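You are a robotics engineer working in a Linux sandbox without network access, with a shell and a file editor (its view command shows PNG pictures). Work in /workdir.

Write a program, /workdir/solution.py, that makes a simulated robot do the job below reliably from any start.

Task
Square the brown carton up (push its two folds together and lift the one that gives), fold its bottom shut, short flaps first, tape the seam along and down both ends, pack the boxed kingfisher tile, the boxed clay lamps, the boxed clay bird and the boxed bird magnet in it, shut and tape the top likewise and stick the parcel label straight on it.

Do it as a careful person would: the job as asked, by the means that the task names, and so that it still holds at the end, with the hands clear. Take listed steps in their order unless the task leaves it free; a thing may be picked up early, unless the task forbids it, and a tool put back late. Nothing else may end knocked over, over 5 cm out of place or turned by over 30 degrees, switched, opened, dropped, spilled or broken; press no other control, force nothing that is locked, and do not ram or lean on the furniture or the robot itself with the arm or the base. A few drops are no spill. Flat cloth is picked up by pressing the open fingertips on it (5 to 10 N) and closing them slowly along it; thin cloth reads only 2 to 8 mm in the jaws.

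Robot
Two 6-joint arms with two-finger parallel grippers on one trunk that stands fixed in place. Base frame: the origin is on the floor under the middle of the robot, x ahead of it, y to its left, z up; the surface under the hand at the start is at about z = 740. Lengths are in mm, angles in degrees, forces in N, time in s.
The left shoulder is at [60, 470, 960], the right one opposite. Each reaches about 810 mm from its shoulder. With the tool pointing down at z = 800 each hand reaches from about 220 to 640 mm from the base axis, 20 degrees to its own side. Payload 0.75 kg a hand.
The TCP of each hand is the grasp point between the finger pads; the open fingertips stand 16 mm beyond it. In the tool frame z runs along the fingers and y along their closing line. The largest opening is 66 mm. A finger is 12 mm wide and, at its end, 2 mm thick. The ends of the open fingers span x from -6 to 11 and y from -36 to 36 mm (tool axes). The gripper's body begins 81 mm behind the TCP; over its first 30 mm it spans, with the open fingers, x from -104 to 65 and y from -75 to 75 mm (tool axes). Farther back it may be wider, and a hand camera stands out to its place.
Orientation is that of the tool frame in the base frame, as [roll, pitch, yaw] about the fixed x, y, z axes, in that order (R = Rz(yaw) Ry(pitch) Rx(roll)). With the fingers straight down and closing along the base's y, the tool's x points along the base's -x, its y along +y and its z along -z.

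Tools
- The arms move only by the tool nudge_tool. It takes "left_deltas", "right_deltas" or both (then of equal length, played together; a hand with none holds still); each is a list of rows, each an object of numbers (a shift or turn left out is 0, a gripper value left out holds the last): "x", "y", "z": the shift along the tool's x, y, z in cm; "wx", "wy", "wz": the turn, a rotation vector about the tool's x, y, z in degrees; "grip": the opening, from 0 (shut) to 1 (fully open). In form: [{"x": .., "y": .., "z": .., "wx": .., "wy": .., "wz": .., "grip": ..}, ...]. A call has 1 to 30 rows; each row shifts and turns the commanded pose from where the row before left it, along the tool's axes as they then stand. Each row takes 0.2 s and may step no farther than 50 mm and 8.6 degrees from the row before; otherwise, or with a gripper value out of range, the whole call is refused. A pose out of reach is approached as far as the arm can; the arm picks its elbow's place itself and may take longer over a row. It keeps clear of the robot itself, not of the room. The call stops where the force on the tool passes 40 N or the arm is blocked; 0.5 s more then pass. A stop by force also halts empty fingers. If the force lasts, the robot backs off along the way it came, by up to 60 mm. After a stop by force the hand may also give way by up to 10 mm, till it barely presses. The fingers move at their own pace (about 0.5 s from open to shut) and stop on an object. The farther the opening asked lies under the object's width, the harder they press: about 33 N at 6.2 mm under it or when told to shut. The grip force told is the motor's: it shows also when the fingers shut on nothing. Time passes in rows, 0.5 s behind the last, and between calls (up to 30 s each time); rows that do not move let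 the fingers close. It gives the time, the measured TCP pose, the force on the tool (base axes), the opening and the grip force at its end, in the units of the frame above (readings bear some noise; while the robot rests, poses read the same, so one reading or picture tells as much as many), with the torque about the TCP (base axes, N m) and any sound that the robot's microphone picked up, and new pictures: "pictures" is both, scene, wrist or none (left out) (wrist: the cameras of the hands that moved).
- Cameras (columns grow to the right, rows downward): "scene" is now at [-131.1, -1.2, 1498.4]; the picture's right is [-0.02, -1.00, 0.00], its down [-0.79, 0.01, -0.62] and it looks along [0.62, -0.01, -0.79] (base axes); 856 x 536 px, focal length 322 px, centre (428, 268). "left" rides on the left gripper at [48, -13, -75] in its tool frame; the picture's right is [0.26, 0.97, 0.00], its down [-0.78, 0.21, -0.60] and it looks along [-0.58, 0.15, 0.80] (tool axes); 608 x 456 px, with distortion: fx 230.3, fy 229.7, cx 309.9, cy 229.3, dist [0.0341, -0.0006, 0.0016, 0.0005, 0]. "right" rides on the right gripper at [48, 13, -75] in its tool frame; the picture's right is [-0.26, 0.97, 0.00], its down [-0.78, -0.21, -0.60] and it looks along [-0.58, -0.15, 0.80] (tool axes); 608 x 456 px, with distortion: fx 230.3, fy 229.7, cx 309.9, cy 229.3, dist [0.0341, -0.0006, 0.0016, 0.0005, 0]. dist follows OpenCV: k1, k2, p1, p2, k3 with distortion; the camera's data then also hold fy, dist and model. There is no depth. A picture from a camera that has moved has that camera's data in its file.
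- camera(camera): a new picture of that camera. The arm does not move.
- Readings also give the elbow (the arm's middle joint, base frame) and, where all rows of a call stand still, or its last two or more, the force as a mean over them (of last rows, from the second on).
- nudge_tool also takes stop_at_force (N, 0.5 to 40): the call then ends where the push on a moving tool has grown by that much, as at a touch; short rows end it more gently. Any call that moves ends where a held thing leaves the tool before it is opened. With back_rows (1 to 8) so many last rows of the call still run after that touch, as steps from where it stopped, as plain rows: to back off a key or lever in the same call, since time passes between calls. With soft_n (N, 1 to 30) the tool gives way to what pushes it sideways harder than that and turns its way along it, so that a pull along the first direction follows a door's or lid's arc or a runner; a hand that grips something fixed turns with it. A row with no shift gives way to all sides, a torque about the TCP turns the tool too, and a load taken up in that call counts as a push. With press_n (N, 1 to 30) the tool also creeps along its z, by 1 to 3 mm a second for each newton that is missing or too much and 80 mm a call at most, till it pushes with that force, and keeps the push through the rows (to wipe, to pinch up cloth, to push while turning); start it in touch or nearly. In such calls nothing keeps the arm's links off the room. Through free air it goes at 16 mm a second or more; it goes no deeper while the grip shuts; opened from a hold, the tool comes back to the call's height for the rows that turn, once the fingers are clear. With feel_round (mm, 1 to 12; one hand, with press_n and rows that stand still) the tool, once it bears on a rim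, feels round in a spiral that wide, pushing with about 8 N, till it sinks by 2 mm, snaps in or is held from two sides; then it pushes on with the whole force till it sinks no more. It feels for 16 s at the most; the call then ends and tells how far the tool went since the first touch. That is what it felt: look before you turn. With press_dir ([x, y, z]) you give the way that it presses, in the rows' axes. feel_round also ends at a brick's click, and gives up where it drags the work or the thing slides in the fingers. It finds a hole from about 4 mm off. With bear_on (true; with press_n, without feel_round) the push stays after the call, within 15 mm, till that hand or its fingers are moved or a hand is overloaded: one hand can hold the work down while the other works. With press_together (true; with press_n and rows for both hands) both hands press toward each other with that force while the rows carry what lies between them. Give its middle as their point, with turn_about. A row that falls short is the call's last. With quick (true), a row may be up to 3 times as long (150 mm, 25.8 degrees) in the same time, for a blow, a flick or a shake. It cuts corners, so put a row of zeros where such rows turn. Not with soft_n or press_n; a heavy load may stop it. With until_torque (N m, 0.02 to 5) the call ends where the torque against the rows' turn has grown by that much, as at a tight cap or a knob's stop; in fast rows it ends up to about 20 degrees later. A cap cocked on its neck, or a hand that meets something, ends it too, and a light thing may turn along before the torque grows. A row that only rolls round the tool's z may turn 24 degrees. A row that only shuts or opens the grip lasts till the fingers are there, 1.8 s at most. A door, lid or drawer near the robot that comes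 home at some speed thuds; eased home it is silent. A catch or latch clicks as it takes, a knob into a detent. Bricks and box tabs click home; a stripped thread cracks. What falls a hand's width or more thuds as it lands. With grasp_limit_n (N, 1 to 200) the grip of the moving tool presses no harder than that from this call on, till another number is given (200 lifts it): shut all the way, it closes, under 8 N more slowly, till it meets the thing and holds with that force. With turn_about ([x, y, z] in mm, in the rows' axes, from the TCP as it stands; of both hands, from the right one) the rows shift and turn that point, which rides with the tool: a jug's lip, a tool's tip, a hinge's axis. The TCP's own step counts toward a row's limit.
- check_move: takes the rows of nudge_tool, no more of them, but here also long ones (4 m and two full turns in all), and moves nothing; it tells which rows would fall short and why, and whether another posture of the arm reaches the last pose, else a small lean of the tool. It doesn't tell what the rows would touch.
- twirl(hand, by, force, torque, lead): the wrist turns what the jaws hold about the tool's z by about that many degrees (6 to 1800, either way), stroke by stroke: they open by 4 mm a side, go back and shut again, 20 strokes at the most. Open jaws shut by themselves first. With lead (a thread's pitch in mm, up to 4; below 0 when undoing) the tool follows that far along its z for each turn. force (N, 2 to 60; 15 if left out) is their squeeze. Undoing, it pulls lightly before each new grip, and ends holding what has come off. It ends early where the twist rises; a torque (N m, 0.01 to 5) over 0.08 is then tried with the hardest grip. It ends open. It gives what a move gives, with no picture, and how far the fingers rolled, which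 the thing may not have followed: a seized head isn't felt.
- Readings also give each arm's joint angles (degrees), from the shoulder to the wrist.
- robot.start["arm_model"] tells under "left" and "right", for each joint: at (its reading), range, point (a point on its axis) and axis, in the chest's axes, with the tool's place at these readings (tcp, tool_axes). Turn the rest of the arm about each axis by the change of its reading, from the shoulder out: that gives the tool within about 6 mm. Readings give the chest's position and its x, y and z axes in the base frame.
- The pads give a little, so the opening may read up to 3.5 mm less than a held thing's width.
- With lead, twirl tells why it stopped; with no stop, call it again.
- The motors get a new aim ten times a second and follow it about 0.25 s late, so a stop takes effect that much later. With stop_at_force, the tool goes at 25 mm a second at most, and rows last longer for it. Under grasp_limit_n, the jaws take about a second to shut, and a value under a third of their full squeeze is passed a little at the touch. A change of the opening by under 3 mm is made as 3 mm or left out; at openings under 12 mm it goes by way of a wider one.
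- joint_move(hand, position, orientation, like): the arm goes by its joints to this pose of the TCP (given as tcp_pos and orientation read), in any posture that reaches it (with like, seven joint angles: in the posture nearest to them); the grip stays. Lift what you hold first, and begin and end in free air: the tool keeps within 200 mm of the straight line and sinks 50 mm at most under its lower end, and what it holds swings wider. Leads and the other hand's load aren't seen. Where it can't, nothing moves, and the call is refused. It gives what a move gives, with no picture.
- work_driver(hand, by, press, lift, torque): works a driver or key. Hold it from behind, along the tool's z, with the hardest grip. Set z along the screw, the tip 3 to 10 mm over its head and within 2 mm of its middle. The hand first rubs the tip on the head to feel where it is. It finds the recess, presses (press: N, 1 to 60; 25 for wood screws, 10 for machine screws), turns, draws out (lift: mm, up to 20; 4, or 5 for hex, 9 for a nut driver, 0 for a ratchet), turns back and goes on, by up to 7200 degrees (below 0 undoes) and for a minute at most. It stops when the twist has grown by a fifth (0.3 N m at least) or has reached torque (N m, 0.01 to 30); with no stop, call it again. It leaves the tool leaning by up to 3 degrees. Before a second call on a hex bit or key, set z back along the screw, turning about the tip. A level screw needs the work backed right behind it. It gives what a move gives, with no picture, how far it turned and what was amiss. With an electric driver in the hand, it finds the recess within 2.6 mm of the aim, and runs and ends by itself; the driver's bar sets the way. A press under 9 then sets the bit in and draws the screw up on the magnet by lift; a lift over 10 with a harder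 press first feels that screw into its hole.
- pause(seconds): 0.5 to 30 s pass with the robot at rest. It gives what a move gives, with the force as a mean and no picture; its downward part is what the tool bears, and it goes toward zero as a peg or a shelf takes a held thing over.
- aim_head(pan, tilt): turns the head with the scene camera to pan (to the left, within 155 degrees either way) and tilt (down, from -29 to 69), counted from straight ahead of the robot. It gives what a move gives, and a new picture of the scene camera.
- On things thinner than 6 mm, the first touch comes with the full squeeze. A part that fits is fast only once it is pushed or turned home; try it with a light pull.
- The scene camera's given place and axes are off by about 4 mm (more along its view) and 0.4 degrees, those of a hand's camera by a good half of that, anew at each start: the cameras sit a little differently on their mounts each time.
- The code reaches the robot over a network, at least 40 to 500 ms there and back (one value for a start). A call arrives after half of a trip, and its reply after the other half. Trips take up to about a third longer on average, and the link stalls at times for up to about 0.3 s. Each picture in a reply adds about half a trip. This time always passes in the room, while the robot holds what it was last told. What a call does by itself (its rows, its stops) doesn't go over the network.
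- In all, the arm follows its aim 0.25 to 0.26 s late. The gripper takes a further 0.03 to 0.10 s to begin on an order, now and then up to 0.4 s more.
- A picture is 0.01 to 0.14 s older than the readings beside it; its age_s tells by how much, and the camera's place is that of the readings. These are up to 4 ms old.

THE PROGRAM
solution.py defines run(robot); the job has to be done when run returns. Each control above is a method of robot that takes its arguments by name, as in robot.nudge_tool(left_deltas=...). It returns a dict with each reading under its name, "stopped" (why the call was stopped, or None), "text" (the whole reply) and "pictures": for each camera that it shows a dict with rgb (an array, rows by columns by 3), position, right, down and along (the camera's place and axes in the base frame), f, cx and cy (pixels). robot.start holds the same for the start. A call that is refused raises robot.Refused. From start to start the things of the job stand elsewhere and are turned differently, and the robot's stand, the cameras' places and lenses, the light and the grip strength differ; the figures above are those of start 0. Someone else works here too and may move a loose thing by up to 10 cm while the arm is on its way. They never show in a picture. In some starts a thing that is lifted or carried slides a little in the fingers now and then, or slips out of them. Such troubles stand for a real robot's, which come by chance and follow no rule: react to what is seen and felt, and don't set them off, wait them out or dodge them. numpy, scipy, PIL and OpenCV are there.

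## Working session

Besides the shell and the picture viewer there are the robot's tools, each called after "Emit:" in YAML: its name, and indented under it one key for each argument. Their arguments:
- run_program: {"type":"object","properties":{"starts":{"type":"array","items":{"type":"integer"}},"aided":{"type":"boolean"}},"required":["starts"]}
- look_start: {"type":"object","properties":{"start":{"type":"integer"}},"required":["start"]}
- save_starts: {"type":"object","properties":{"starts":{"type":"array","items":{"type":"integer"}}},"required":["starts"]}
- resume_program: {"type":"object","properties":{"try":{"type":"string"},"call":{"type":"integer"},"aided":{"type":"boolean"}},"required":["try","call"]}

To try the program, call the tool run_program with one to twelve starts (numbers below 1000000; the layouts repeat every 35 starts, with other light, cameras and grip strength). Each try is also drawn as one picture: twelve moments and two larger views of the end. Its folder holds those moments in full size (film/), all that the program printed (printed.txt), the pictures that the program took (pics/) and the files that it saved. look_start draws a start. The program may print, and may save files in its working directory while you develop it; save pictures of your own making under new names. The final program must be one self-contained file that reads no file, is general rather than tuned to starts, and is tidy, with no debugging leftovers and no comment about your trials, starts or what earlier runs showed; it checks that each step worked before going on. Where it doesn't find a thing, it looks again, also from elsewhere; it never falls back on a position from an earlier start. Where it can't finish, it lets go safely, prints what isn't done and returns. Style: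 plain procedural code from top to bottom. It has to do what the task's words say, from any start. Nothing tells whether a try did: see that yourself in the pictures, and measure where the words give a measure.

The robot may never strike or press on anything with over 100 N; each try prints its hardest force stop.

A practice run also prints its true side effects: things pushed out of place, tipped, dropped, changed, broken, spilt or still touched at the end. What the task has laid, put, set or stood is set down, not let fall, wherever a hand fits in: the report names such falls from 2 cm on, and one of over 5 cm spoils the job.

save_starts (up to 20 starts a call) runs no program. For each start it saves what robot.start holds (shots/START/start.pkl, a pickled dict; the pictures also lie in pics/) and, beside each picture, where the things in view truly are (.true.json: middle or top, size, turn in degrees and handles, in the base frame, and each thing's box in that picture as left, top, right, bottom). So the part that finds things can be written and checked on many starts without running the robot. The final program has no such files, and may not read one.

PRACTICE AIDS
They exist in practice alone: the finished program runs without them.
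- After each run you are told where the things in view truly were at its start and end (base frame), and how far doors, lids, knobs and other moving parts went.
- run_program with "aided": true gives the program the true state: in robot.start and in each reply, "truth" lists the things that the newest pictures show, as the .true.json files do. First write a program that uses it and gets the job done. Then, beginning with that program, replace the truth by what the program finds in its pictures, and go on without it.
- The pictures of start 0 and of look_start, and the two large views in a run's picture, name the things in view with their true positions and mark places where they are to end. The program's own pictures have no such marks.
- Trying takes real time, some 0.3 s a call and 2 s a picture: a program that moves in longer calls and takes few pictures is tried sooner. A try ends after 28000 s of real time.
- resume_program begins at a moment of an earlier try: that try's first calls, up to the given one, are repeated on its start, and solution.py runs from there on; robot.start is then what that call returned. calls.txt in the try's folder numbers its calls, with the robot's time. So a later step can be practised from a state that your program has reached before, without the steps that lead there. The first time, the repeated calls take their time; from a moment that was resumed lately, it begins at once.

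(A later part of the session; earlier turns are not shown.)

```bash
cd /workdir; cat src/d2_find.py src/f_run.py
```

```text
# ---------------------------------------------------------------- the things' shapes

def good_shape(good):
    """A coloured box whose top shows a picture on white and a name on the box's colour."""
    faces, (length, width, height) = list((good_faces(good) - good.middle) @ rot_z(good.az)), good.size / 2
    if good.way:
        return shape(faces, good.colour, 4)
    tops = [oblong(-length, -0.08 * length, -width, width, height), oblong(-0.08 * length, length, -width, width, height)]
    return shape(tops + faces[1:], ["white"] + [good.colour] * 5, 4)


def gun_shape():
    """The ends of the roll, of its hub and of the roller, and the handle."""
    ends = [disc(x, y, side * z, radius) for side in (1, -1) for x, y, z, radius in ((39, 7.5, 24, 55), (39, 7.5, 25, 37), (143.5, -52.5, 25, 14))]
    low, high = oblong(-151, -22, -26, -8, -15), oblong(-151, -22, -26, -8, 15)
    handle = [low, high] + [[low[k - 1], low[k], high[k], high[k - 1]] for k in range(4)]
    return shape(ends + handle, ["orange", "blue", ""] * 2 + ["blue"] * 6, 5)


def label_shape():
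    return shape([oblong(-57, 57, -38, 38, 0)], "white", 4)


def feeder_shape():
    """The label and the top of its feeder."""
    return shape([oblong(-57, 57, -38, 38, 0), oblong(-25, 86, -59, 59, -0.6)], ["white", "grey"], 4)


def carton_shape(box):
    if box.shear < 10:
        return shape([oblong(-102, 42, -126.5, 126.5, 7), oblong(48, 252, -126.5, 126.5, 10.5), oblong(-105, 255, -50, 50, 11)], "card", 9)
    return shape((carton_faces(box) - box.middle) @ rot_z(box.az), "card", 9)


# ---------------------------------------------------------------- finding the things

def worth(match):
    """One figure for how well a shape matched: about 0.6 where it lies, 0.3 elsewhere."""
    return match[1] @ [1, 0.25]


def pose_of(thing):
    return thing.middle, rot_z(thing.az)


def note(thing, pose):
    """Give a thing its new place. Tells how far it has moved."""
    turned, shift = wrap(azimuth(pose[1][:, 0]) - thing.az), np.linalg.norm(pose[0] - thing.middle)
    thing.middle, thing.az = pose[0], thing.az + turned
    return max(shift, 1.5 * abs(turned))


def seek(views, model, thing, swing, reach=130):
    """Match a shape near a thing's last place, or farther off if it fits clearly better there."""
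    near = fit(views, model, pose_of(thing), 20, 15)
    far = fit(views, model, pose_of(thing), reach, swing) if worth(near) < 0.62 else near
    return far if worth(far) > worth(near) + 0.07 else near


def lookout(hand, point, number=0):
    """Joint angles at which a hand, from a place on its own side, looks at a point."""
    place = np.array([(330, 300, 1090), (480, 330, 1060), (300, 170, 1150)][number]) * [1, -MIRROR[hand], 1] + Y * np.clip(point[1], -100, 200)
    postures = [posture(hand, (place, tool(point - place, x=rot_z(az) @ X) @ rot_y(12))) for az in range(0, 360, 30)]
    return max(postures, key=lambda q: -99 if q is None else min(margin(q), q[4], 30) - np.abs(q - ARM[hand].q).sum() / 50)


def look_from_aside(hands, point, number=0):
    """Take hands out of the scene camera's way, open them and look at a point with all their cameras."""
    travel(**{hand: lookout(hand, point, number) for hand in hands}, grip={hand: 66 for hand in hands})
    return look("scene", *hands)


def refind(thing, model, swing, hands, movable, least=0.42):
    """Look for a thing again, from elsewhere too if it doesn't show and hands may move. Tells how far it has moved."""
    NOW.views = look("scene", *hands)
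    match = seek(NOW.views, model, thing, swing)
    for number in range(3 * bool(movable)):
        if worth(match) < least:
            NOW.views = look_from_aside(movable, thing.middle, number)
            match = seek(NOW.views, model, thing, swing, 130 + 80 * number)
    report(thing, match)  # DEV
    if worth(match) < least and movable:
        raise Failed("a thing was not found")
    return note(thing, match[0]) if worth(match) >= least else 0


def discover(views, thing, model, swing):
    """Find a thing within a wide part of the table by the scene view, then closely by the views nearest to it."""
    pose, _ = fit(views[-1:], model, pose_of(thing), 240, swing)
    near = [view for view in views[:-1] if np.all(np.abs(project(view, pose[0]) - view.middle) < view.middle - 40)]
    match = fit(sorted(near, key=lambda view: np.linalg.norm(view.eye - pose[0]))[:6] + views[-1:], model, pose, 8, 6)
    report(thing, match)  # DEV
    if worth(match) > 0.4:
        note(thing, match[0])
    else:
        refind(thing, model, swing, (), HANDS)


def find_all(views):
    """The carton lies ahead, the goods to its left, the gun and the label to its right."""
    views = [digest(view) for view in views]
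    NOW.origin, NOW.box = np.array([450, 100]), carton_state([450, 100], -90, "sleeve", 2)
    discover(views, NOW.box, carton_shape(NOW.box), 30)
    x, y = NOW.origin = NOW.box.middle[:2]
    NOW.edge_height, NOW.gun_place, NOW.packed = None, None, {}
    NOW.gun = SimpleNamespace(middle=np.array([x, y - 350, BOARD + 29]), az=0)
    NOW.label = SimpleNamespace(middle=np.array([x, y - 480, BOARD + 75]), az=0)
    NOW.goods = {name: good_state(name, np.array([x, y + 290, BOARD]), 0) for name in GOODS}
    discover(views, NOW.gun, gun_shape(), 45)
    discover(views, NOW.label, feeder_shape(), 45)
    for good in NOW.goods.values():
        discover(views, good, good_shape(good), 180)


def find_gun():
    return refind(NOW.gun, gun_shape(), 60, ["right"], ["right"])


def find_fallen_gun(near):
    """Find the gun that has slipped, on its board or on the table."""
    NOW.views = look_from_aside(HANDS, np.r_[near[:2], TABLE])
    match = max((fit(NOW.views, gun_shape(), (np.r_[near[:2], level + 29], np.eye(3)), 200, 180) for level in (TABLE, BOARD)), key=worth)
    report(NOW.gun, match)  # DEV
    if worth(match) < 0.42:
        raise Failed("the gun was not found")
    note(NOW.gun, match[0])


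def find_label():
    return refind(NOW.label, feeder_shape(), 60, ["right"], ["right"])


def find_good(name):
    return refind(NOW.goods[name], good_shape(NOW.goods[name]), 180, ["left"], ["left"])


def in_carton(point):
    return NOW.box.stance == "upright" and np.all(np.abs((point - NOW.box.middle) @ rot_z(NOW.box.az))[:2] < (LONG, WIDE))


def find_fallen(name, near):
    """Find a good that has slipped or tipped: where it lies, on which of its faces, and on the table or a board."""
    for number in range(3):
        NOW.views, options = look_from_aside(HANDS, np.r_[near[:2], TABLE], number), []
        for way, level in itertools.product(range(4), (TABLE + 3, BOARD)):
            good = good_state(name, np.r_[near[:2], level], 0, way)
            options.append((fit(NOW.views, good_shape(good), pose_of(good), 110 + 70 * number, 90 if way else 180), good))
        others = [other for key, other in {**NOW.packed, **NOW.goods}.items() if key != name] + [NOW.label]
        free = [(match, good) for match, good in options if all(np.linalg.norm((match[0][0] - other.middle)[:2]) > 30 for other in others)]
        match, good = max(free or options, key=lambda option: worth(option[0]))
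        report(good, match)  # DEV
        if worth(match) > 0.42 and match[1][0] > 0.25:
            note(good, match[0])
            NOW.goods[name] = good
            return
    raise Failed("the " + name + " was not found")


def find_flat():
    return refind(NOW.box, carton_shape(NOW.box), 30, HANDS, HANDS)


def match_shear(box, shears, reach):
    """Find the carton's place together with the angle at which its walls stand, first among given angles."""
    pose = pose_of(box)
    for fine in (False, True):
        matches = []
        for box.shear in shears:
            matches.append(fit(NOW.views, carton_shape(box), pose, reach, reach / 2.5))
        best = np.argmax([worth(match) for match in matches])
        box.shear, pose = shears[best], matches[best][0]
        shears, reach = box.shear + (shears[1] - shears[0]) * np.linspace(-0.5, 0.5, 5), 8
    report(box, matches[best])  # DEV
    note(box, pose)
    return worth(matches[best])


def find_sleeve():
    """Find the lying, squared carton. Tells how far the flap to be pinched has moved."""
    before, NOW.views = flap_grip(), look("scene", *HANDS)
    if match_shear(NOW.box, np.arange(50, 115, 12), 35) < 0.4:
        raise Failed("the squared carton was not found")
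    return np.linalg.norm(flap_grip() - before)


def find_stood():
    """Find the carton just stood up, whose walls may not be square yet."""
    NOW.views = look_from_aside(HANDS, lid()[0])
    note(NOW.box, seek(NOW.views, carton_shape(NOW.box), NOW.box, 45, 160)[0])
    if match_shear(NOW.box, np.arange(78, 99, 5), 12) < 0.42:
        raise Failed("the carton does not stand")


def match_flap(views, box, k):
    """Set a flap to the angle at which its edges show best."""
    angles, found, before = np.arange(-105, 88 if k > 1 else 135, 1.5), [], box.flaps[k]
    for box.flaps[k] in angles:
        faces, total = carton_faces(box), 0
        points, along = outline(faces[4 + k], 7)
        for view in views:
            seen = in_sight(view.eye, points, faces) & (outside(points, (faces[4 + k, :2].mean(0), rot_z(box.az), 110 * np.eye(3)[int(k < 2)])) > 25)
            if seen.any():
                blur = 1.5 * view.focal[0] / np.linalg.norm(faces[4 + k, 2] - view.eye)
                total += edge_support(view, points[seen], along[seen], np.zeros((1, 3)), blur).sum()
        found.append(total)
    box.flaps[k] = angles[np.argmax(np.array(found) - np.minimum(np.abs(angles - before) / 8, 7))]


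def find_carton(movable=HANDS):
    return refind(NOW.box, carton_shape(NOW.box), 45, HANDS, movable)


def watch_taping():
    """Follow the gun in the hand, and the carton if it has clearly moved: the hands and the gun hide much of it."""
    find_held_gun()
    match = seek(NOW.views, carton_shape(NOW.box), NOW.box, 45)
    report(NOW.box, match)  # DEV
    before = pose_of(NOW.box)
    if worth(match) > 0.42 and note(NOW.box, match[0]) < 9:
        note(NOW.box, before)


def find_flaps(*numbers):
    """Find the carton, and the angles of the flaps that were just bent."""
    box = NOW.box
    find_carton()
    for k in numbers:
        match_flap(NOW.views, box, k)
    note(box, fit(NOW.views, carton_shape(box), pose_of(box), 6, 4)[0])
    report(box)  # DEV


def find_carton_anew(hands):
    """Find the carton after a mishap, which may have left it in the stance before or after the one it was meant to have."""
    box, stances, options = NOW.box, list(STANCES), []
    NOW.views, number = look_from_aside(hands, box.middle + Z * 60), stances.index(box.stance)
    if box.stance == "sleeve":
        options = [carton_state(box.middle, box.az, "sleeve", shear) for shear in (2, 60, 75, 90)] + [carton_state(work_place(), -90, "bottom up")]
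    elif box.stance != "bottom up" and not NOW.packed:
        options = [carton_state(box.middle, box.az, stance) for stance in stances[number - 1:number + 2] if stance != box.stance]
    matches = [fit(NOW.views, carton_shape(option), pose_of(option), 130, 45) for option in [box] + options]
    best = np.argmax([worth(match) for match in matches] + 0.04 * np.eye(len(matches))[0])
    NOW.box = box = ([box] + options)[best]
    report(box, matches[best])  # DEV
    note(box, matches[best][0])
    if not STANCES[box.stance][0] and not box.taped:
        if box.stance == "bottom up" and max(box.flaps) < 25:
            match_shear(box, np.arange(78, 99, 5), 12)
        for k in (2, 3, 0, 1):
            if k > 1 or max(box.flaps[2:]) < 25:
                match_flap(NOW.views, box, k)
        report(box)  # DEV


def in_hand(hand, model, axes, middle, reach, swing):
    """Match a held thing, which may have slid and turned between the pads: its axes and middle in the tool's frame."""
    p, rotation = where(hand)
    plane = rotation[:, [2, 0, 1]]
    match = fit(NOW.views, model, (p + rotation @ middle, rotation @ axes), reach, swing, plane)
    match = fit(NOW.views, model, match[0], 4, 3, match[0][1])
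    match = fit(NOW.views, model, match[0], 4, 3, plane)
    return rotation.T @ match[0][1], rotation.T @ (match[0][0] - p), worth(match)


def find_held_gun():
    NOW.views = look("scene", *HANDS)
    axes, middle, found = in_hand("right", gun_shape(), NOW.held.axes, NOW.held.middle, 30, 50)
    if opening("right") < 15:
        raise Failed("the gun has left the hand")
    if found > 0.35:
        grip_gun(axes, middle)
    report_gun(found)  # DEV


def holds_good(name):
    return abs(opening("left") - NOW.goods[name].size[1] + 1.5) < 5


def find_held_good(name):
    """Note the grip on a good as the newest views show it. Tells how far it has slid."""
    good = NOW.goods[name]
    if not holds_good(name):
        raise Failed("the " + name + " has left the hand")
    axes, middle, found = in_hand("left", good_shape(good), good.grip[1].T, TIP - good.grip[1].T @ good.grip[0], 20, 30)
    before, seen = good.grip, (axes.T @ (TIP - middle), axes.T)
    report_good(name, before, seen, found)  # DEV
    good.grip = seen if found > 0.35 else before
    return np.linalg.norm(good.grip[0] - before[0])


def find_packed(name):
    """See that a good lies where it was set down, else find where it has got to."""
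    good, NOW.views = NOW.goods[name], look("scene", "left")
    match = fit(NOW.views[1:], good_shape(good), pose_of(good), 25, 25)
    report(good, match)  # DEV
    if worth(match) > 0.42:
        note(good, match[0])
    else:
        find_fallen(name, lid()[0])


def taped_share():
    """The shares of the left end, the seam and the right end that show tape: it is more orange than the card beside it."""
    (top, e, m), edge, faces = lid(), LONG + 1.75, carton_faces(NOW.box)
    along = np.r_[np.linspace(-34, -10, 5) - edge, np.linspace(-96, 96, 17), np.linspace(10, 34, 5) + edge]
    middles = top + np.outer(np.clip(along, -edge, edge), e) - np.outer(np.maximum(np.abs(along) - edge, 0), Z)
    normals = np.where(np.abs(along)[:, None] > edge, np.outer(np.sign(along), e), Z)
    points, taped = middles[:, None] + np.outer([-55, -45, -12, -6, 6, 12, 45, 55], m), np.zeros(len(along), bool)
    for view in NOW.views:
        pixels, sight = project(view, points), view.eye - middles
        light = np.log(cv2.GaussianBlur(view.rgb, (0, 0), 0.8).astype(np.float32) + 10)
        view.layers["tint", 0] = light[..., 0] - light[..., 2]
        tint = sample(view, "tint", pixels)
        shown = (sample(view, "free", pixels).min(1) > 0.9) & ((sight * normals).sum(1) > 0.15 * np.linalg.norm(sight, axis=1))
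        taped |= shown & in_sight(view.eye, middles, faces) & (tint[:, 2:6].min(1) - np.median(tint[:, [0, 1, 6, 7]], axis=1) > 0.3)
    return np.array([taped[:5].mean(), taped[5:-5].mean(), taped[-5:].mean()])


def taped_parts():
    """Look, from elsewhere too, whether the left end, the whole seam and the right end are taped."""
    shares = np.zeros(3)
    for number in range(2):
        if not all(shares > (0.79, 0.95, 0.79)):
            NOW.views = look_from_aside(HANDS, lid()[0] - Z * 20, number)
            note(NOW.box, fit(NOW.views, carton_shape(NOW.box), pose_of(NOW.box), 8, 5)[0])
            shares = np.maximum(shares, taped_share())
            log("tape", shares * 100);dump("tape", NOW.views)  # DEV
    return shares > (0.79, 0.95, 0.79)


def find_held_label():
    """How far the label in the right hand is turned to the side and set off to the side, seen from above."""
    NOW.views, (p, rotation), matches = look("scene", "left"), where("right"), []
    across = unit(cross(rotation[:, 2], Z))
    for droop in (4, 13, 22, 31):
        along = turn(across * -droop) @ rotation[:, 2]
        axes = np.column_stack([along, -across, cross(along, -across)])
        matches.append(fit(NOW.views, label_shape(), (p + rotation @ TIP + along * 38, axes), 16, 14, axes))
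    (middle, axes), _ = match = max(matches, key=worth)
    report_label(match, across, middle - p)  # DEV
    if worth(match) < 0.3:
        ARM["right"].holds = None
        raise Failed("the label is not in the hand")
    return np.degrees(np.arcsin(axes[:, 0] @ across)), (middle - p) @ across


def label_is_straight():
    """Look for the label on the carton's top."""
    top, e, m = lid()
    NOW.views = look_from_aside(HANDS, top)
    note(NOW.box, fit(NOW.views, carton_shape(NOW.box), pose_of(NOW.box), 20, 10)[0])
    match = fit(NOW.views, label_shape(), (lid()[0] - m * 32, rot_z(NOW.box.az)), 35, 25)
    log("label on top w %.2f" % worth(match), (match[0][0] - lid()[0]) @ rot_z(NOW.box.az), wrap(azimuth(match[0][1][:, 0]) - NOW.box.az));dump("end", NOW.views)  # DEV
    return worth(match) > 0.4 and abs(wrap(azimuth(match[0][1][:, 0]) - NOW.box.az)) < 6


# ---------------------------------------------------------------- the job

def square_up():
    if NOW.box.stance == "sleeve":
        pinned = NOW.box.shear < 10
        if pinned:
            open_carton()
        stand_carton(pinned)


def turn_over():
    if NOW.box.stance == "bottom up":
        roll_carton("on its side")
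    if NOW.box.stance == "on its side":
        roll_carton("upright")
    if NOW.box.stance != "upright":
        raise Failed("the carton did not turn over")


def open_top():
    if min(NOW.box.flaps[:2]) > -20:
        shift_carton(pack_place(), -90, 0.6)
    within_reach(splay_flaps)


def label_parcel():
    if ARM["right"].holds is None:
        take_label()
    stick_label()


def check_label():
    if not label_is_straight():
        NOW.flaws.append("stick the label on straight")


def recover():
    """After a mishap: see what the hands still hold, draw them clear, put the gun back, and find the things again."""
    left, right, tips = ARM["left"], ARM["right"], {hand: where(hand, TIP) for hand in HANDS}
    good = left.holds if left.holds and not holds_good(left.holds) else None
    gun = right.holds == "gun" and opening("right") < 15
    for hand, lost in zip(HANDS, (good, gun)):
        if lost:
            ARM[hand].holds, ARM[hand].load = None, 0.0
        if ARM[hand].holds is None and opening(hand) > 1:
            jaws(**{hand: opening(hand) + 20})
    rise(*HANDS)
    if right.holds == "gun":
        return_gun()
    if good:
        find_fallen(good, tips["left"])
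    if gun:
        find_fallen_gun(tips["right"])
    if hasattr(NOW, "goods"):
        find_carton_anew([hand for hand in HANDS if ARM[hand].holds is None])


def attempt(step, *arguments):
    """Do a step. If it goes wrong, recover and take it up from what is seen then."""
    for tries_left in (3, 2, 1, 0):
        try:
            return step(*arguments)
        except Failed as reason:
            log("MISHAP", reason);trouble()  # DEV
            if not tries_left:
                raise
            recover()


def let_go():
    """Lay what the hands hold back where it was taken."""
    for hand in HANDS:
        try:
            rise(hand)
            if ARM[hand].holds == "gun":
                return_gun()
            elif ARM[hand].holds:
                over, there = ARM[hand].taken
                travel(**{hand: over})
                go(**{hand: there}, speed=50)
                jaws(**{hand: opening(hand) + 10})
                rise(hand)
        except Failed as reason:
            print("The", hand, "hand could not be cleared:", reason)


JOB = ([("find the things", lambda: find_all(survey())), ("square the carton up", square_up), ("fold the bottom shut", fold_flaps),
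        ("tape the bottom", lambda: tape_seam(roll_place())), ("turn the carton over", turn_over), ("open the top", open_top)]
       + [("pack the boxed " + name, pack, name) for name in GOODS]
       + [("fold the top shut", fold_flaps), ("tape the top", lambda: tape_seam(work_place())), ("stick the label on", label_parcel),
          ("look the label over", check_label)])


def run(robot):
    wake(robot)
    NOW.flaws, undone = [], [name for name, *_ in JOB]
    try:
        for name, *step in JOB:
            attempt(*step)
            undone.remove(name)
    except Failed as reason:
        print("Stopped:", reason)
        let_go()
    if NOW.flaws + undone:
        print("Not done:", ", ".join(NOW.flaws + undone))
```

```bash
cd /workdir; sed -n 1,420p src/e_steps.py
```

```text
# ---------------------------------------------------------------- closing in

def close_in(hover, find, within=6):
    """Hover at a thing and look again from there, till it lies where it was last seen. Gives what hovering gave."""
    for _ in range(5):
        result, postures = hover(), [ARM[hand].q for hand in HANDS]
        if find() < within:
            return result if all(ARM[hand].q is q for hand, q in zip(HANDS, postures)) else hover()
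    raise Failed("a thing would not keep still")


def begin_both(options, route, enough, own=None):
    """Choose a route about the carton for each hand, and go with shut fingers to where they begin."""
    def hover():
        chosen = {hand: roomiest(hand, options, lambda option: route(hand, option), enough, clear_of=loose_points()) for hand in HANDS}
        travel(*[chosen[hand][1] for hand in HANDS], grip={"left": 0, "right": 0})
        return chosen

    for hand in HANDS:
        ARM[hand].push_at = own(hand) if own else TIP
    routes = {hand: route(hand, option) for hand, (_, _, option) in close_in(hover, find_carton, 10).items()}
    both(routes, 0, rest=0)
    return routes


# ---------------------------------------------------------------- squaring up

CORNER, EDGE = np.array([6, 0, 16.0]), np.array([0, -33, 16.0])  # of the shut left fingertips, of the open right one


def fold_stop(out, up, tilt=20, across=-35):
    """The left hand's pose with its shut fingertips beside the left fold."""
    c, e, n = sleeve()
    return at(c - e * (105 + out) + n * across + Z * up, tool(e * sin(tilt) - Z * cos(tilt), x=e), CORNER)


def fold_lifter(out, up, angle=2):
    """The right hand's pose with one fingertip at the right fold, which first rises from the elbow: the shoulder bears the push."""
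    c, e, n = sleeve()
    point = c + e * (105 + out + 150 * cos(angle)) - n * 35 + Z * (up + 150 * (sin(angle) - sin(2)))
    tilt, sway = np.interp(angle, [10, 80], [18, 45]), np.interp(angle, [2, 10, 25], [-2, 3, 0])
    return at(point, turn(unit(cross(Z, point - SHOULDER["right"])) * sway) @ tool(-e * sin(tilt) - Z * cos(tilt), x=-n), EDGE)


def swivelled(hand, angle):
    """The flat carton as it lies when a hand has dragged its end round by an angle."""
    c, e, _ = sleeve()
    return carton_state(c + (e - rot_z(-angle) @ e) * (75 - 108 * MIRROR[hand]), NOW.box.az - angle, "sleeve", 2)


def swivel_needed(hand, spare):
    """By how much the flat carton has to turn for the right hand to clear the gun, or the left one the robot."""
    box, states = NOW.box, [swivelled(hand, angle) for angle in range(25)]
    roll = np.array([NOW.gun.middle + rot_z(NOW.gun.az) @ [39 + 55 * cos(a), 7.5 + 55 * sin(a), 28] for a in range(0, 360, 10)])
    for angle, NOW.box in enumerate(states):
        if NOW.box.az < -106 or spare < (fold_stop(0, 0)[0][0] - 392 if hand == "left" else hand_clearance(fold_lifter(7, 0), 66, roll)):
            break
    NOW.box = box
    return angle


def swivel_flat(hand):
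    """Turn the flat carton by dragging one end along under the fingertips."""
    angle, (c, e, n), side = swivel_needed(hand, 10), sleeve(), MIRROR[hand]
    ARM[hand].push_at = TIP

    def on_carton(by, up):
        along = rot_z(-by) @ e * side
        point = c + e * (75 - 108 * side) + along * 258 - n * 35 + Z * (up + 10 + side)
        return {hand: at(point, leaning(along, 18, 45 + 45 * side))}

    travel(**{hand: roomiest(hand, (130, 100), lambda high: [on_carton(0, up)[hand] for up in (high, 0)], 5)[1]}, grip={hand: 0})
    go(**on_carton(0, 65))
    if find_flat() < 10:
        go(**on_carton(0, 13))
        go(**on_carton(0, 0), speed=30, push={hand: -Z * 7})
        go(**on_carton(angle, 0), speed=35, push={hand: -n * side * 3 - Z * 7}, rest=3)
        go(**on_carton(angle, 20), push={hand: 0 * Z}, speed=60, rest=0)
        go(**on_carton(angle, 110))
        NOW.box = swivelled(hand, angle)
        find_flat()


def hover_at_folds():
    """Bring the hands over the folds. Gives the left one's tilt and place along its fold, chosen clear of the goods."""
    for hand in HANDS * 2:
        if swivel_needed(hand, 3):
            swivel_flat(hand)
    things, options = loose_points(), [(tilt, across) for across in (-35, -10, 15, 40) for tilt in (20, 11)]
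    choice = max(options, key=lambda option: min(hand_clearance(fold_stop(6, 4, *option), 0, things), 5))
    high, low = (fold_stop(8, 150, *choice), fold_lifter(8, 150)), (fold_stop(-10, 60, *choice), fold_lifter(6, 75))
    travel(*[roomiest(hand, [0], lambda _: [a, b])[1] for hand, a, b in zip(HANDS, high, low)], grip={"left": 0, "right": 66})
    go(*low)
    return choice


def open_carton():
    """Push the two folds together, lift the right one till the walls stand, and pin the carton down by that fold."""
    def stop(out, up=0, angle=0):
        return fold_stop(out, floor + up, np.interp(angle, [45, 70], [tilt, 28]), across)

    def span():
        return np.linalg.norm((where("right", EDGE) - where("left", CORNER)) @ np.column_stack([e, Z]))

    def raise_wall(angle, push, **options):
        go(stop(0.5, 0, angle), fold_lifter(0.5, asked, angle), speed=np.interp(angle, [2, 25], [20, 50]),
           push={"left": e * push - min(push, 5) * Z, "right": -(e * cos(angle) + Z * sin(angle)) * push}, **options)

    tilt, across = close_in(hover_at_folds, find_flat)
    ARM["left"].push_at, ARM["right"].push_at = CORNER, EDGE
    (_, e, _), floor = sleeve(), 12 * sin(tilt)

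    # Feel for the table with both hands.
    go([stop(-10, 17), stop(6, 15)], fold_lifter(7, 18), speed=80, rest=0)
    go(stop(6, -6), fold_lifter(6, -5), speed=25, rest=3)
    felt, table = where("left", CORNER)[2] - TABLE, where("right", EDGE)[2] - TABLE - 0.8
    log("table %.1f %.1f" % (felt - floor, table), tilt, across, force("left")[2], force("right")[2])  # DEV
    if max(felt - floor, table) > 6.5:
        raise Failed("the fingertips did not get down beside the folds")
    NOW.edge_height = asked = NOW.edge_height or table + FOLD_EDGE
    floor = felt
    go(stop(6), fold_lifter(8, asked + 4), speed=30, rest=0)
    go(left=stop(-2), speed=20, push={"left": -2 * Z})
    NOW.box.middle = NOW.box.middle + e * max(0, (where("left", CORNER) - NOW.box.middle) @ e + 107)

    # The right fingertip has to meet the fold's edge: lower it lifts the whole carton, higher it slips over.
    for _ in range(7):
        go(stop(1), fold_lifter(6, asked + 4), push={"left": -2 * Z, "right": 0 * Z}, speed=30, rest=1)
        for push in (3, 8):
            raise_wall(2, push)
            height, slipped = where("right", EDGE)[2] - TABLE, span() < 356
            if slipped:
                NOW.edge_height = min(max(height - 4, table + 5), NOW.edge_height)
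            wrong = 3 if slipped else height - NOW.edge_height
            if not -2.5 < wrong < 2:
                break
        log("edge off %.1f s%.1f" % (wrong, span()))  # DEV
        if -1.8 < wrong < 1:
            break
        asked -= 0.7 * np.clip(wrong, -3, 3)
    for push in (16, 22, 26):
        if span() < 353:
            NOW.edge_height -= 1
            raise Failed("a fingertip slipped over its fold")
        raise_wall(2, push)
        if (force("right") - force("left")) @ e > 52:
            break

    flat = span()
    for angle, share in ((5, 1), (8, 0.9), (11, 0.8), (16, 0.7), (25, 0.55)):
        raise_wall(angle, push * share)
    log("span %.1f -> %.1f push %d" % (flat, span(), push))  # DEV
    if not 2.2 < flat - span() < 16:
        for angle in (16, 8, 2):
            raise_wall(angle, 6)
        NOW.edge_height += 1.3 if flat - span() < 8 else -0.7
        raise Failed("the fold did not give")
    for angle, push in ((35, 8), (50, 5), (65, 4), (77, 5), (85, 11)):
        raise_wall(angle, push)
    go(stop(14, 14, 90), fold_lifter(0.5, asked, 89), push={"left": 0 * Z, "right": -e * 1.5 - Z * 11}, speed=30)
    go(left=[stop(30, 46, 90), stop(60, 156, 90)], speed=100)
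    NOW.box.shear = 90


def flap_grip():
    """Where the left bottom flap of the lying carton is pinched."""
    c, e, n = sleeve()
    return c - e * 105 + 75 * (e * cos(NOW.box.shear) + Z * sin(NOW.box.shear)) - n * 100.5 + Z * 3.5


def stand_carton(pinned):
    """Pinch the left bottom flap, overbend the creases while the right hand pins the carton, and stand it bottom up."""
    ARM["left"].push_at = np.zeros(3)
    goal = np.r_[work_place(), 963.5]

    def pinching(e, pitch):
        n = cross(Z, e)
        return tool(n * cos(pitch) - Z * sin(pitch), x=-Z * cos(pitch) - n * sin(pitch))

    def flip(hand, pitch, point):
        """From the pinch up and round to the work place; the right jaws let their flap turn."""
        e, middle, poses = sleeve()[1], point + sleeve()[1] * LONG, []
        for share in np.linspace(0, 1, 10):
            side = rot_z(wrap(-90 - NOW.box.az) * share) @ e
            place = middle + (goal - middle) * share + Z * (40 - 25 * share + 45 * sin(180 * share))
            turned = min(share / 0.88, 1) * min(90, 127 - pitch) if hand == "left" else np.interp(share, [0, 0.88, 1], [0, 24, 38])
            poses.append((place + side * LONG * MIRROR[hand], pinching(side, pitch + turned)))
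        return poses

    def route(hand, pitch, point):
        e = sleeve()[1]
        place, rotation = point + e * LONG * (1 + MIRROR[hand]), pinching(e, pitch)
        back = place - sleeve()[2] * 50
        return [(back + e * 30 * MIRROR[hand] + Z * 90, rotation), (back + Z * 55, rotation), (place, rotation)] + flip(hand, pitch, point)

    left, first, pitch = roomiest("left", (35, 40, 45, 30), lambda pitch: route("left", pitch, flap_grip()), 12)
    travel(left=first, grip={"left": 66})
    for tries_left in (2, 1, 0):
        close_in(lambda: go(left=route("left", pitch, flap_grip())[1], grip={"left": 66}), find_sleeve, 12)
        point, (_, e, n) = flap_grip(), sleeve()
        go(left=route("left", pitch, point)[2], speed=60)
        settle("left", own=np.zeros(3), within=2)
        jaws(20, left=0)
        if 0.3 < opening("left") < 9:
            break
        jaws(left=66)
        if not tries_left:
            raise Failed("the left hand missed the flap")
    if pinned:
        arc = [(point + 210 * (Z * sin(a) + e * (1 - cos(a))), pinching(e, pitch)) for a in np.linspace(0, 48, 7)]
        go(arc[1:], aim("right"), speed=100, push={"right": -4 * Z})
        call("pause", seconds=8)
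        go(arc[-2::-1], shifted("right", Z * 30 + e * 25), speed=100, push={"right": 0 * Z})
    point = point + e * max(8, (point + e * 2 * LONG)[1] - 80)
    go(left=(point, pinching(e, pitch)), speed=60)
    NOW.box.middle, NOW.box.shear = np.r_[(point + e * 105 + n * 100.5)[:2], TABLE], 90
    ARM["right"].push_at = np.zeros(3)
    find_sleeve()
    right, first, _ = roomiest("right", (35, 42, 50, 58), lambda pitch: route("right", pitch, point), 12)
    travel(right=first, grip={"right": 66})
    go(right=right[1])
    go(right=right[2], speed=60)
    jaws(5, right=0)
    go(flip("left", pitch, point), right[3:], speed=120, spin=30)
    go(*[[shifted(hand, -Z * 12), shifted(hand, X * 16 - Z * 14)] for hand in HANDS], speed=40)
    jaws(left=30, right=30)
    go(*[(aim(hand)[0] + Z * 58 - X * 20, turn(-Y * 10) @ aim(hand)[1]) for hand in HANDS])
    NOW.box = carton_state(work_place() + [40, 0], -88, "bottom up", 86)
    find_stood()


# ---------------------------------------------------------------- the flaps

def lead_in(angle, up=42):
    """Places (out, up) from a flap's hinge for a fingertip that gets under the splayed flap and raises it."""
    if angle > -8:
        return [(25, up)]
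    return [(FLAP * sin(-angle) + 22, FLAP * cos(angle) - 16)] + [(FLAP * sin(-a) + 7, FLAP * cos(a) - 16) for a in np.linspace(angle, -10, 3)]


def fold_short_flaps(farthest, seconds):
    """Fold both short flaps deep into the carton and hold them, so that they stay down."""
    def route(hand, sway):
        (top, e, m), lead = lid(), lead_in(min(NOW.box.flaps[:2]))
        out = e * MIRROR[hand]

        def pose(x, z, angle=0):
            rotation = turn(e * (sway + np.interp(angle, [90, 150], [0, 9 - sway]))) @ leaning(out, np.interp(angle, [95, 150], [25, 1]), 90 * MIRROR[hand])
            return at(top + out * (LONG + x) + Z * (z - 5.75) + m * 8, rotation)

        arc = np.r_[np.linspace(0, farthest, 11), np.linspace(farthest, 60, 6)[1:]]
        return ([pose(lead[0][0], 110)] + [pose(*place) for place in lead]
                + [pose(4 * cos(a) - 42 * sin(a), 42 * cos(a) + 2 * sin(a), a) for a in arc] + [pose(-10, 110)])

    routes = begin_both((0, 8, -8), route, 10)
    both(routes, 1, speed=120)
    both(routes, 2, -6, speed=70)
    call("pause", seconds=seconds)
    both(routes, -6, 99, speed=90)
    NOW.box.flaps[:2], NOW.box.shear = 86, np.clip(NOW.box.shear, 87.5, 92.5)
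    find_flaps(0, 1)


def fold_long_flaps(seconds):
    """Fold both long flaps over the short ones and hold them; they spring back about half way.

    The hands push against each other. If one flap is already down, its hand first pins the carton by it.
    """
    def route(hand, option):
        (top, e, m), lead = lid(), lead_in(min(NOW.box.flaps[2:]), 67)
        side, out = e * MIRROR[hand], -m * MIRROR[hand]
        arc = [(a, np.interp(a, [0, 16, 60], [67, 66, 48])) for a in np.r_[np.linspace(0, 94, 7), 70, 50, 30]]
        places = [(lead[0][0], 105)] + lead + [(5 * cos(a) - r * sin(a), r * cos(a) + 5 * sin(a)) for a, r in arc] + [(0, 105)]
        return [at(top - e * 20 - side * 3 + out * (WIDE + x) + Z * (z - 1.75), leaning(rot_z(option[0]) @ side, option[1])) for x, z in places]

    routes = begin_both([(0, 43), (10, 43), (-10, 43), (0, 50), (20, 45), (-20, 45)], route, 15)
    both(routes, 1, speed=120)
    if max(NOW.box.flaps[2:]) > 30:
        for hand in HANDS[::1 if NOW.box.flaps[2] > NOW.box.flaps[3] else -1]:
            go(**{hand: routes[hand][2:-4]}, speed=60)
            go(**{hand: routes[hand][-5]}, push={hand: -Z * 8})
    else:
        both(routes, 2, -4, speed=60)
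    call("pause", seconds=seconds)
    both(routes, -4, push={hand: 0 * Z for hand in HANDS}, speed=60, rest=0)
    both(routes, -3, 99, speed=80)
    NOW.box.flaps[2:], NOW.box.shear = 48, 90
    find_flaps(2, 3)


def within_reach(step, *arguments):
    """Do a step where the carton stands or, if the hands can't, at the work place."""
    try:
        step(*arguments)
    except OutOfReach:
        shift_carton(work_place(), -90, 0.5)
        step(*arguments)


def fold_flaps():
    """Short flaps first, again if they rise too far for the long ones to pass; then the long ones."""
    for farthest, seconds in ((152, 12), (156, 20), (160, 28)):
        if min(NOW.box.flaps[:2]) < 82 and max(NOW.box.flaps[2:]) < 25:
            within_reach(fold_short_flaps, farthest, seconds)
    if min(NOW.box.flaps[:2]) < 75:
        raise Failed("the short flaps would not stay folded")
    for seconds in (10, 20, 28):
        if min(NOW.box.flaps[2:]) < 40:
            within_reach(fold_long_flaps, seconds)
    if min(NOW.box.flaps[2:]) < 35:
        raise Failed("the long flaps would not stay folded")


def splay_flaps():
    """Bend the four top flaps outward, out of the gripper's way."""
    def route(hand, sway):
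        (top, e, m), poses = lid(), []
        side = e * MIRROR[hand]
        out, half, farthest = (side, LONG, 80) if short else (-m * MIRROR[hand], WIDE, 105)
        for a in np.r_[-18, np.linspace(0, farthest, 7)]:
            tilt = np.interp(a, [0, farthest], [5, 15] if short else [28, 15])
            rotation = leaning(rot_z(sway) @ side, tilt, 90 * MIRROR[hand] * short - sway)
            poses.append(at(top - e * 30 * (not short) + out * (half + 55 * sin(a) - 5 * cos(a)) + Z * (55 * cos(a) + 3 * sin(a) - 1.75 - 4 * short), rotation))
        return [(poses[0][0] + Z * 55, poses[0][1])] + poses + [(poses[-1][0] + Z * 105 + side * 20, poses[-1][1])]

    for short, pair in ((True, [0, 1]), (False, [2, 3])) * 2:
        if max(NOW.box.flaps[pair]) > -25:
            routes = begin_both((0, 20, -20, 40, -40), route, 10)
            both(routes, 1, speed=100)
            both(routes, 2, -1, speed=70)
            call("pause", seconds=2)
            both(routes, -1, speed=90)
            NOW.box.flaps[pair] = -35 if short else -42
            find_flaps(*pair)


# ---------------------------------------------------------------- moving the carton

def clasping(hand, point, e, sway, tilt, out):
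    """The pose that lays the back of the shut fingers against a wall that lies so far out from a point in the carton."""
    side = e * MIRROR[hand]
    return at(point + side * out, turn(e * sway) @ leaning(side, tilt, 90 * MIRROR[hand]), finger_back(hand))


def finger_back(hand):
    return TIP + Y * 2 * MIRROR[hand]


def squeeze(az, newtons):
    return {hand: rot_z(az) @ X * -MIRROR[hand] * newtons for hand in HANDS}


def carry_clasped(stations, options, half=LONG):
    """Clasp two walls and carry the carton through what stations() lists: (point, azimuth from wall to wall, roll about that line)."""
    def route(hand, option):
        def pose(station, up=0, out=0):
            return clasping(hand, station[0] + Z * up, rot_z(station[1]) @ X, option[0] + station[2], option[1], half + out)

        way = stations()
        return [pose(way[0], 60, 45), pose(way[0], 0, 14)] + [pose(station) for station in way] + [pose(way[-1], 0, 15), pose(way[-1], 60, 45)]

    routes = begin_both(options, route, 18, finger_back)
    both(routes, 1)
    both(routes, 2, speed=40, push=squeeze(stations()[0][1], 9))
    both(routes, 3, -2, speed=70, spin=22, push=squeeze(stations()[-1][1], 9), rest=3)
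    both(routes, -2, speed=60, push=squeeze(0, 0))
    both(routes, -1)


def shove_carton(place):
    """Bring the carton nearer to a place with one hand: by the inside of a wall if it is open, else from behind."""
    (top, e, m), faces, things, is_open = lid(), dotted(carton_faces(NOW.box), 10), loose_points(), max(NOW.box.flaps) < 20
    way, half = max(((e, LONG), (-e, LONG), (m, WIDE), (-m, WIDE)), key=lambda side: side[0][:2] @ (place - top[:2]))
    gap, start = way[:2] @ (place - top[:2]), top + way * (half - 32 if is_open else -half - 32)
    best = (3, None, None, None)
    for depth, az, tilt, roll in itertools.product((28, 10, -8) if is_open else (32,), range(0, 360, 30), (10, 25, 40), (0, 90, -90)):
        poses = [at(start + way * ahead + Z * (up - depth), leaning(rot_z(az) @ X, tilt, roll))
                 for ahead, up in ((0, 130), (0, 65), (0, 0), (gap + 22, 0), (gap, 0), (gap, 130))]
        for hand in HANDS:
            if best[0] < 15 and ARM[hand].holds is None and min(hand_clearance(pose, 0, faces) for pose in poses[:3]) > 6:
                best = max(best, (*room(hand, poses, things), hand, poses), key=lambda plan: plan[0])
    _, first, hand, poses = best
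    if hand is None:
        raise OutOfReach("the carton is out of reach")
    ARM[hand].push_at = TIP
    travel(**{h: first if h == hand else lookout(h, top) for h in HANDS}, grip={hand: 0})
    go(**{hand: poses[1:]}, speed=60)
    NOW.box.middle = NOW.box.middle + way * gap


def carry_level(place, az, tilts, half=LONG):
    """Carry the standing carton to a place and a heading by its end walls, or by its long ones."""
    box, quarter = NOW.box, 90 * (half == WIDE)

    def stations():
        start, goal, lift = lid()[0] - Z * 42, np.r_[place, lid()[0][2] - 42], 20 * (box.stance == "bottom up")
        return [(start + (goal - start) * share + Z * up, box.az + (az - box.az) * share + quarter, 0)
                for share, up in [(0, 0)] + [(share, lift) for share in np.linspace(0, 1, 5)] + [(1, 0)]]

    carry_clasped(stations, [(sway, tilt) for tilt in tilts for sway in (0, 15, -15, 30, -30, 45, -45)], half)
    box.middle, box.az = np.r_[place, TABLE], az


def shift_carton(place, az, slack=1):
    """Bring the standing carton to a place and a heading, unless it is about there. Splayed flaps leave no room to clasp it."""
    box = NOW.box
    splayed = min(box.flaps[:2]) < -20
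    for _ in range(5):
        gap = np.linalg.norm(box.middle[:2] - place)
        if gap < 25 and splayed or gap < 20 * slack and abs(box.az - az) < 7 * slack:
            return
        try:
            carry_level(place, az, () if splayed else (27, 35, 22) if min(box.flaps[:2]) > 60 else (42, 48, 37))
            slack *= 1.5
        except OutOfReach:
            shove_carton(place if splayed else work_place())
        find_carton([hand for hand in HANDS if ARM[hand].holds is None])
    raise Failed("the carton could not be moved")
```

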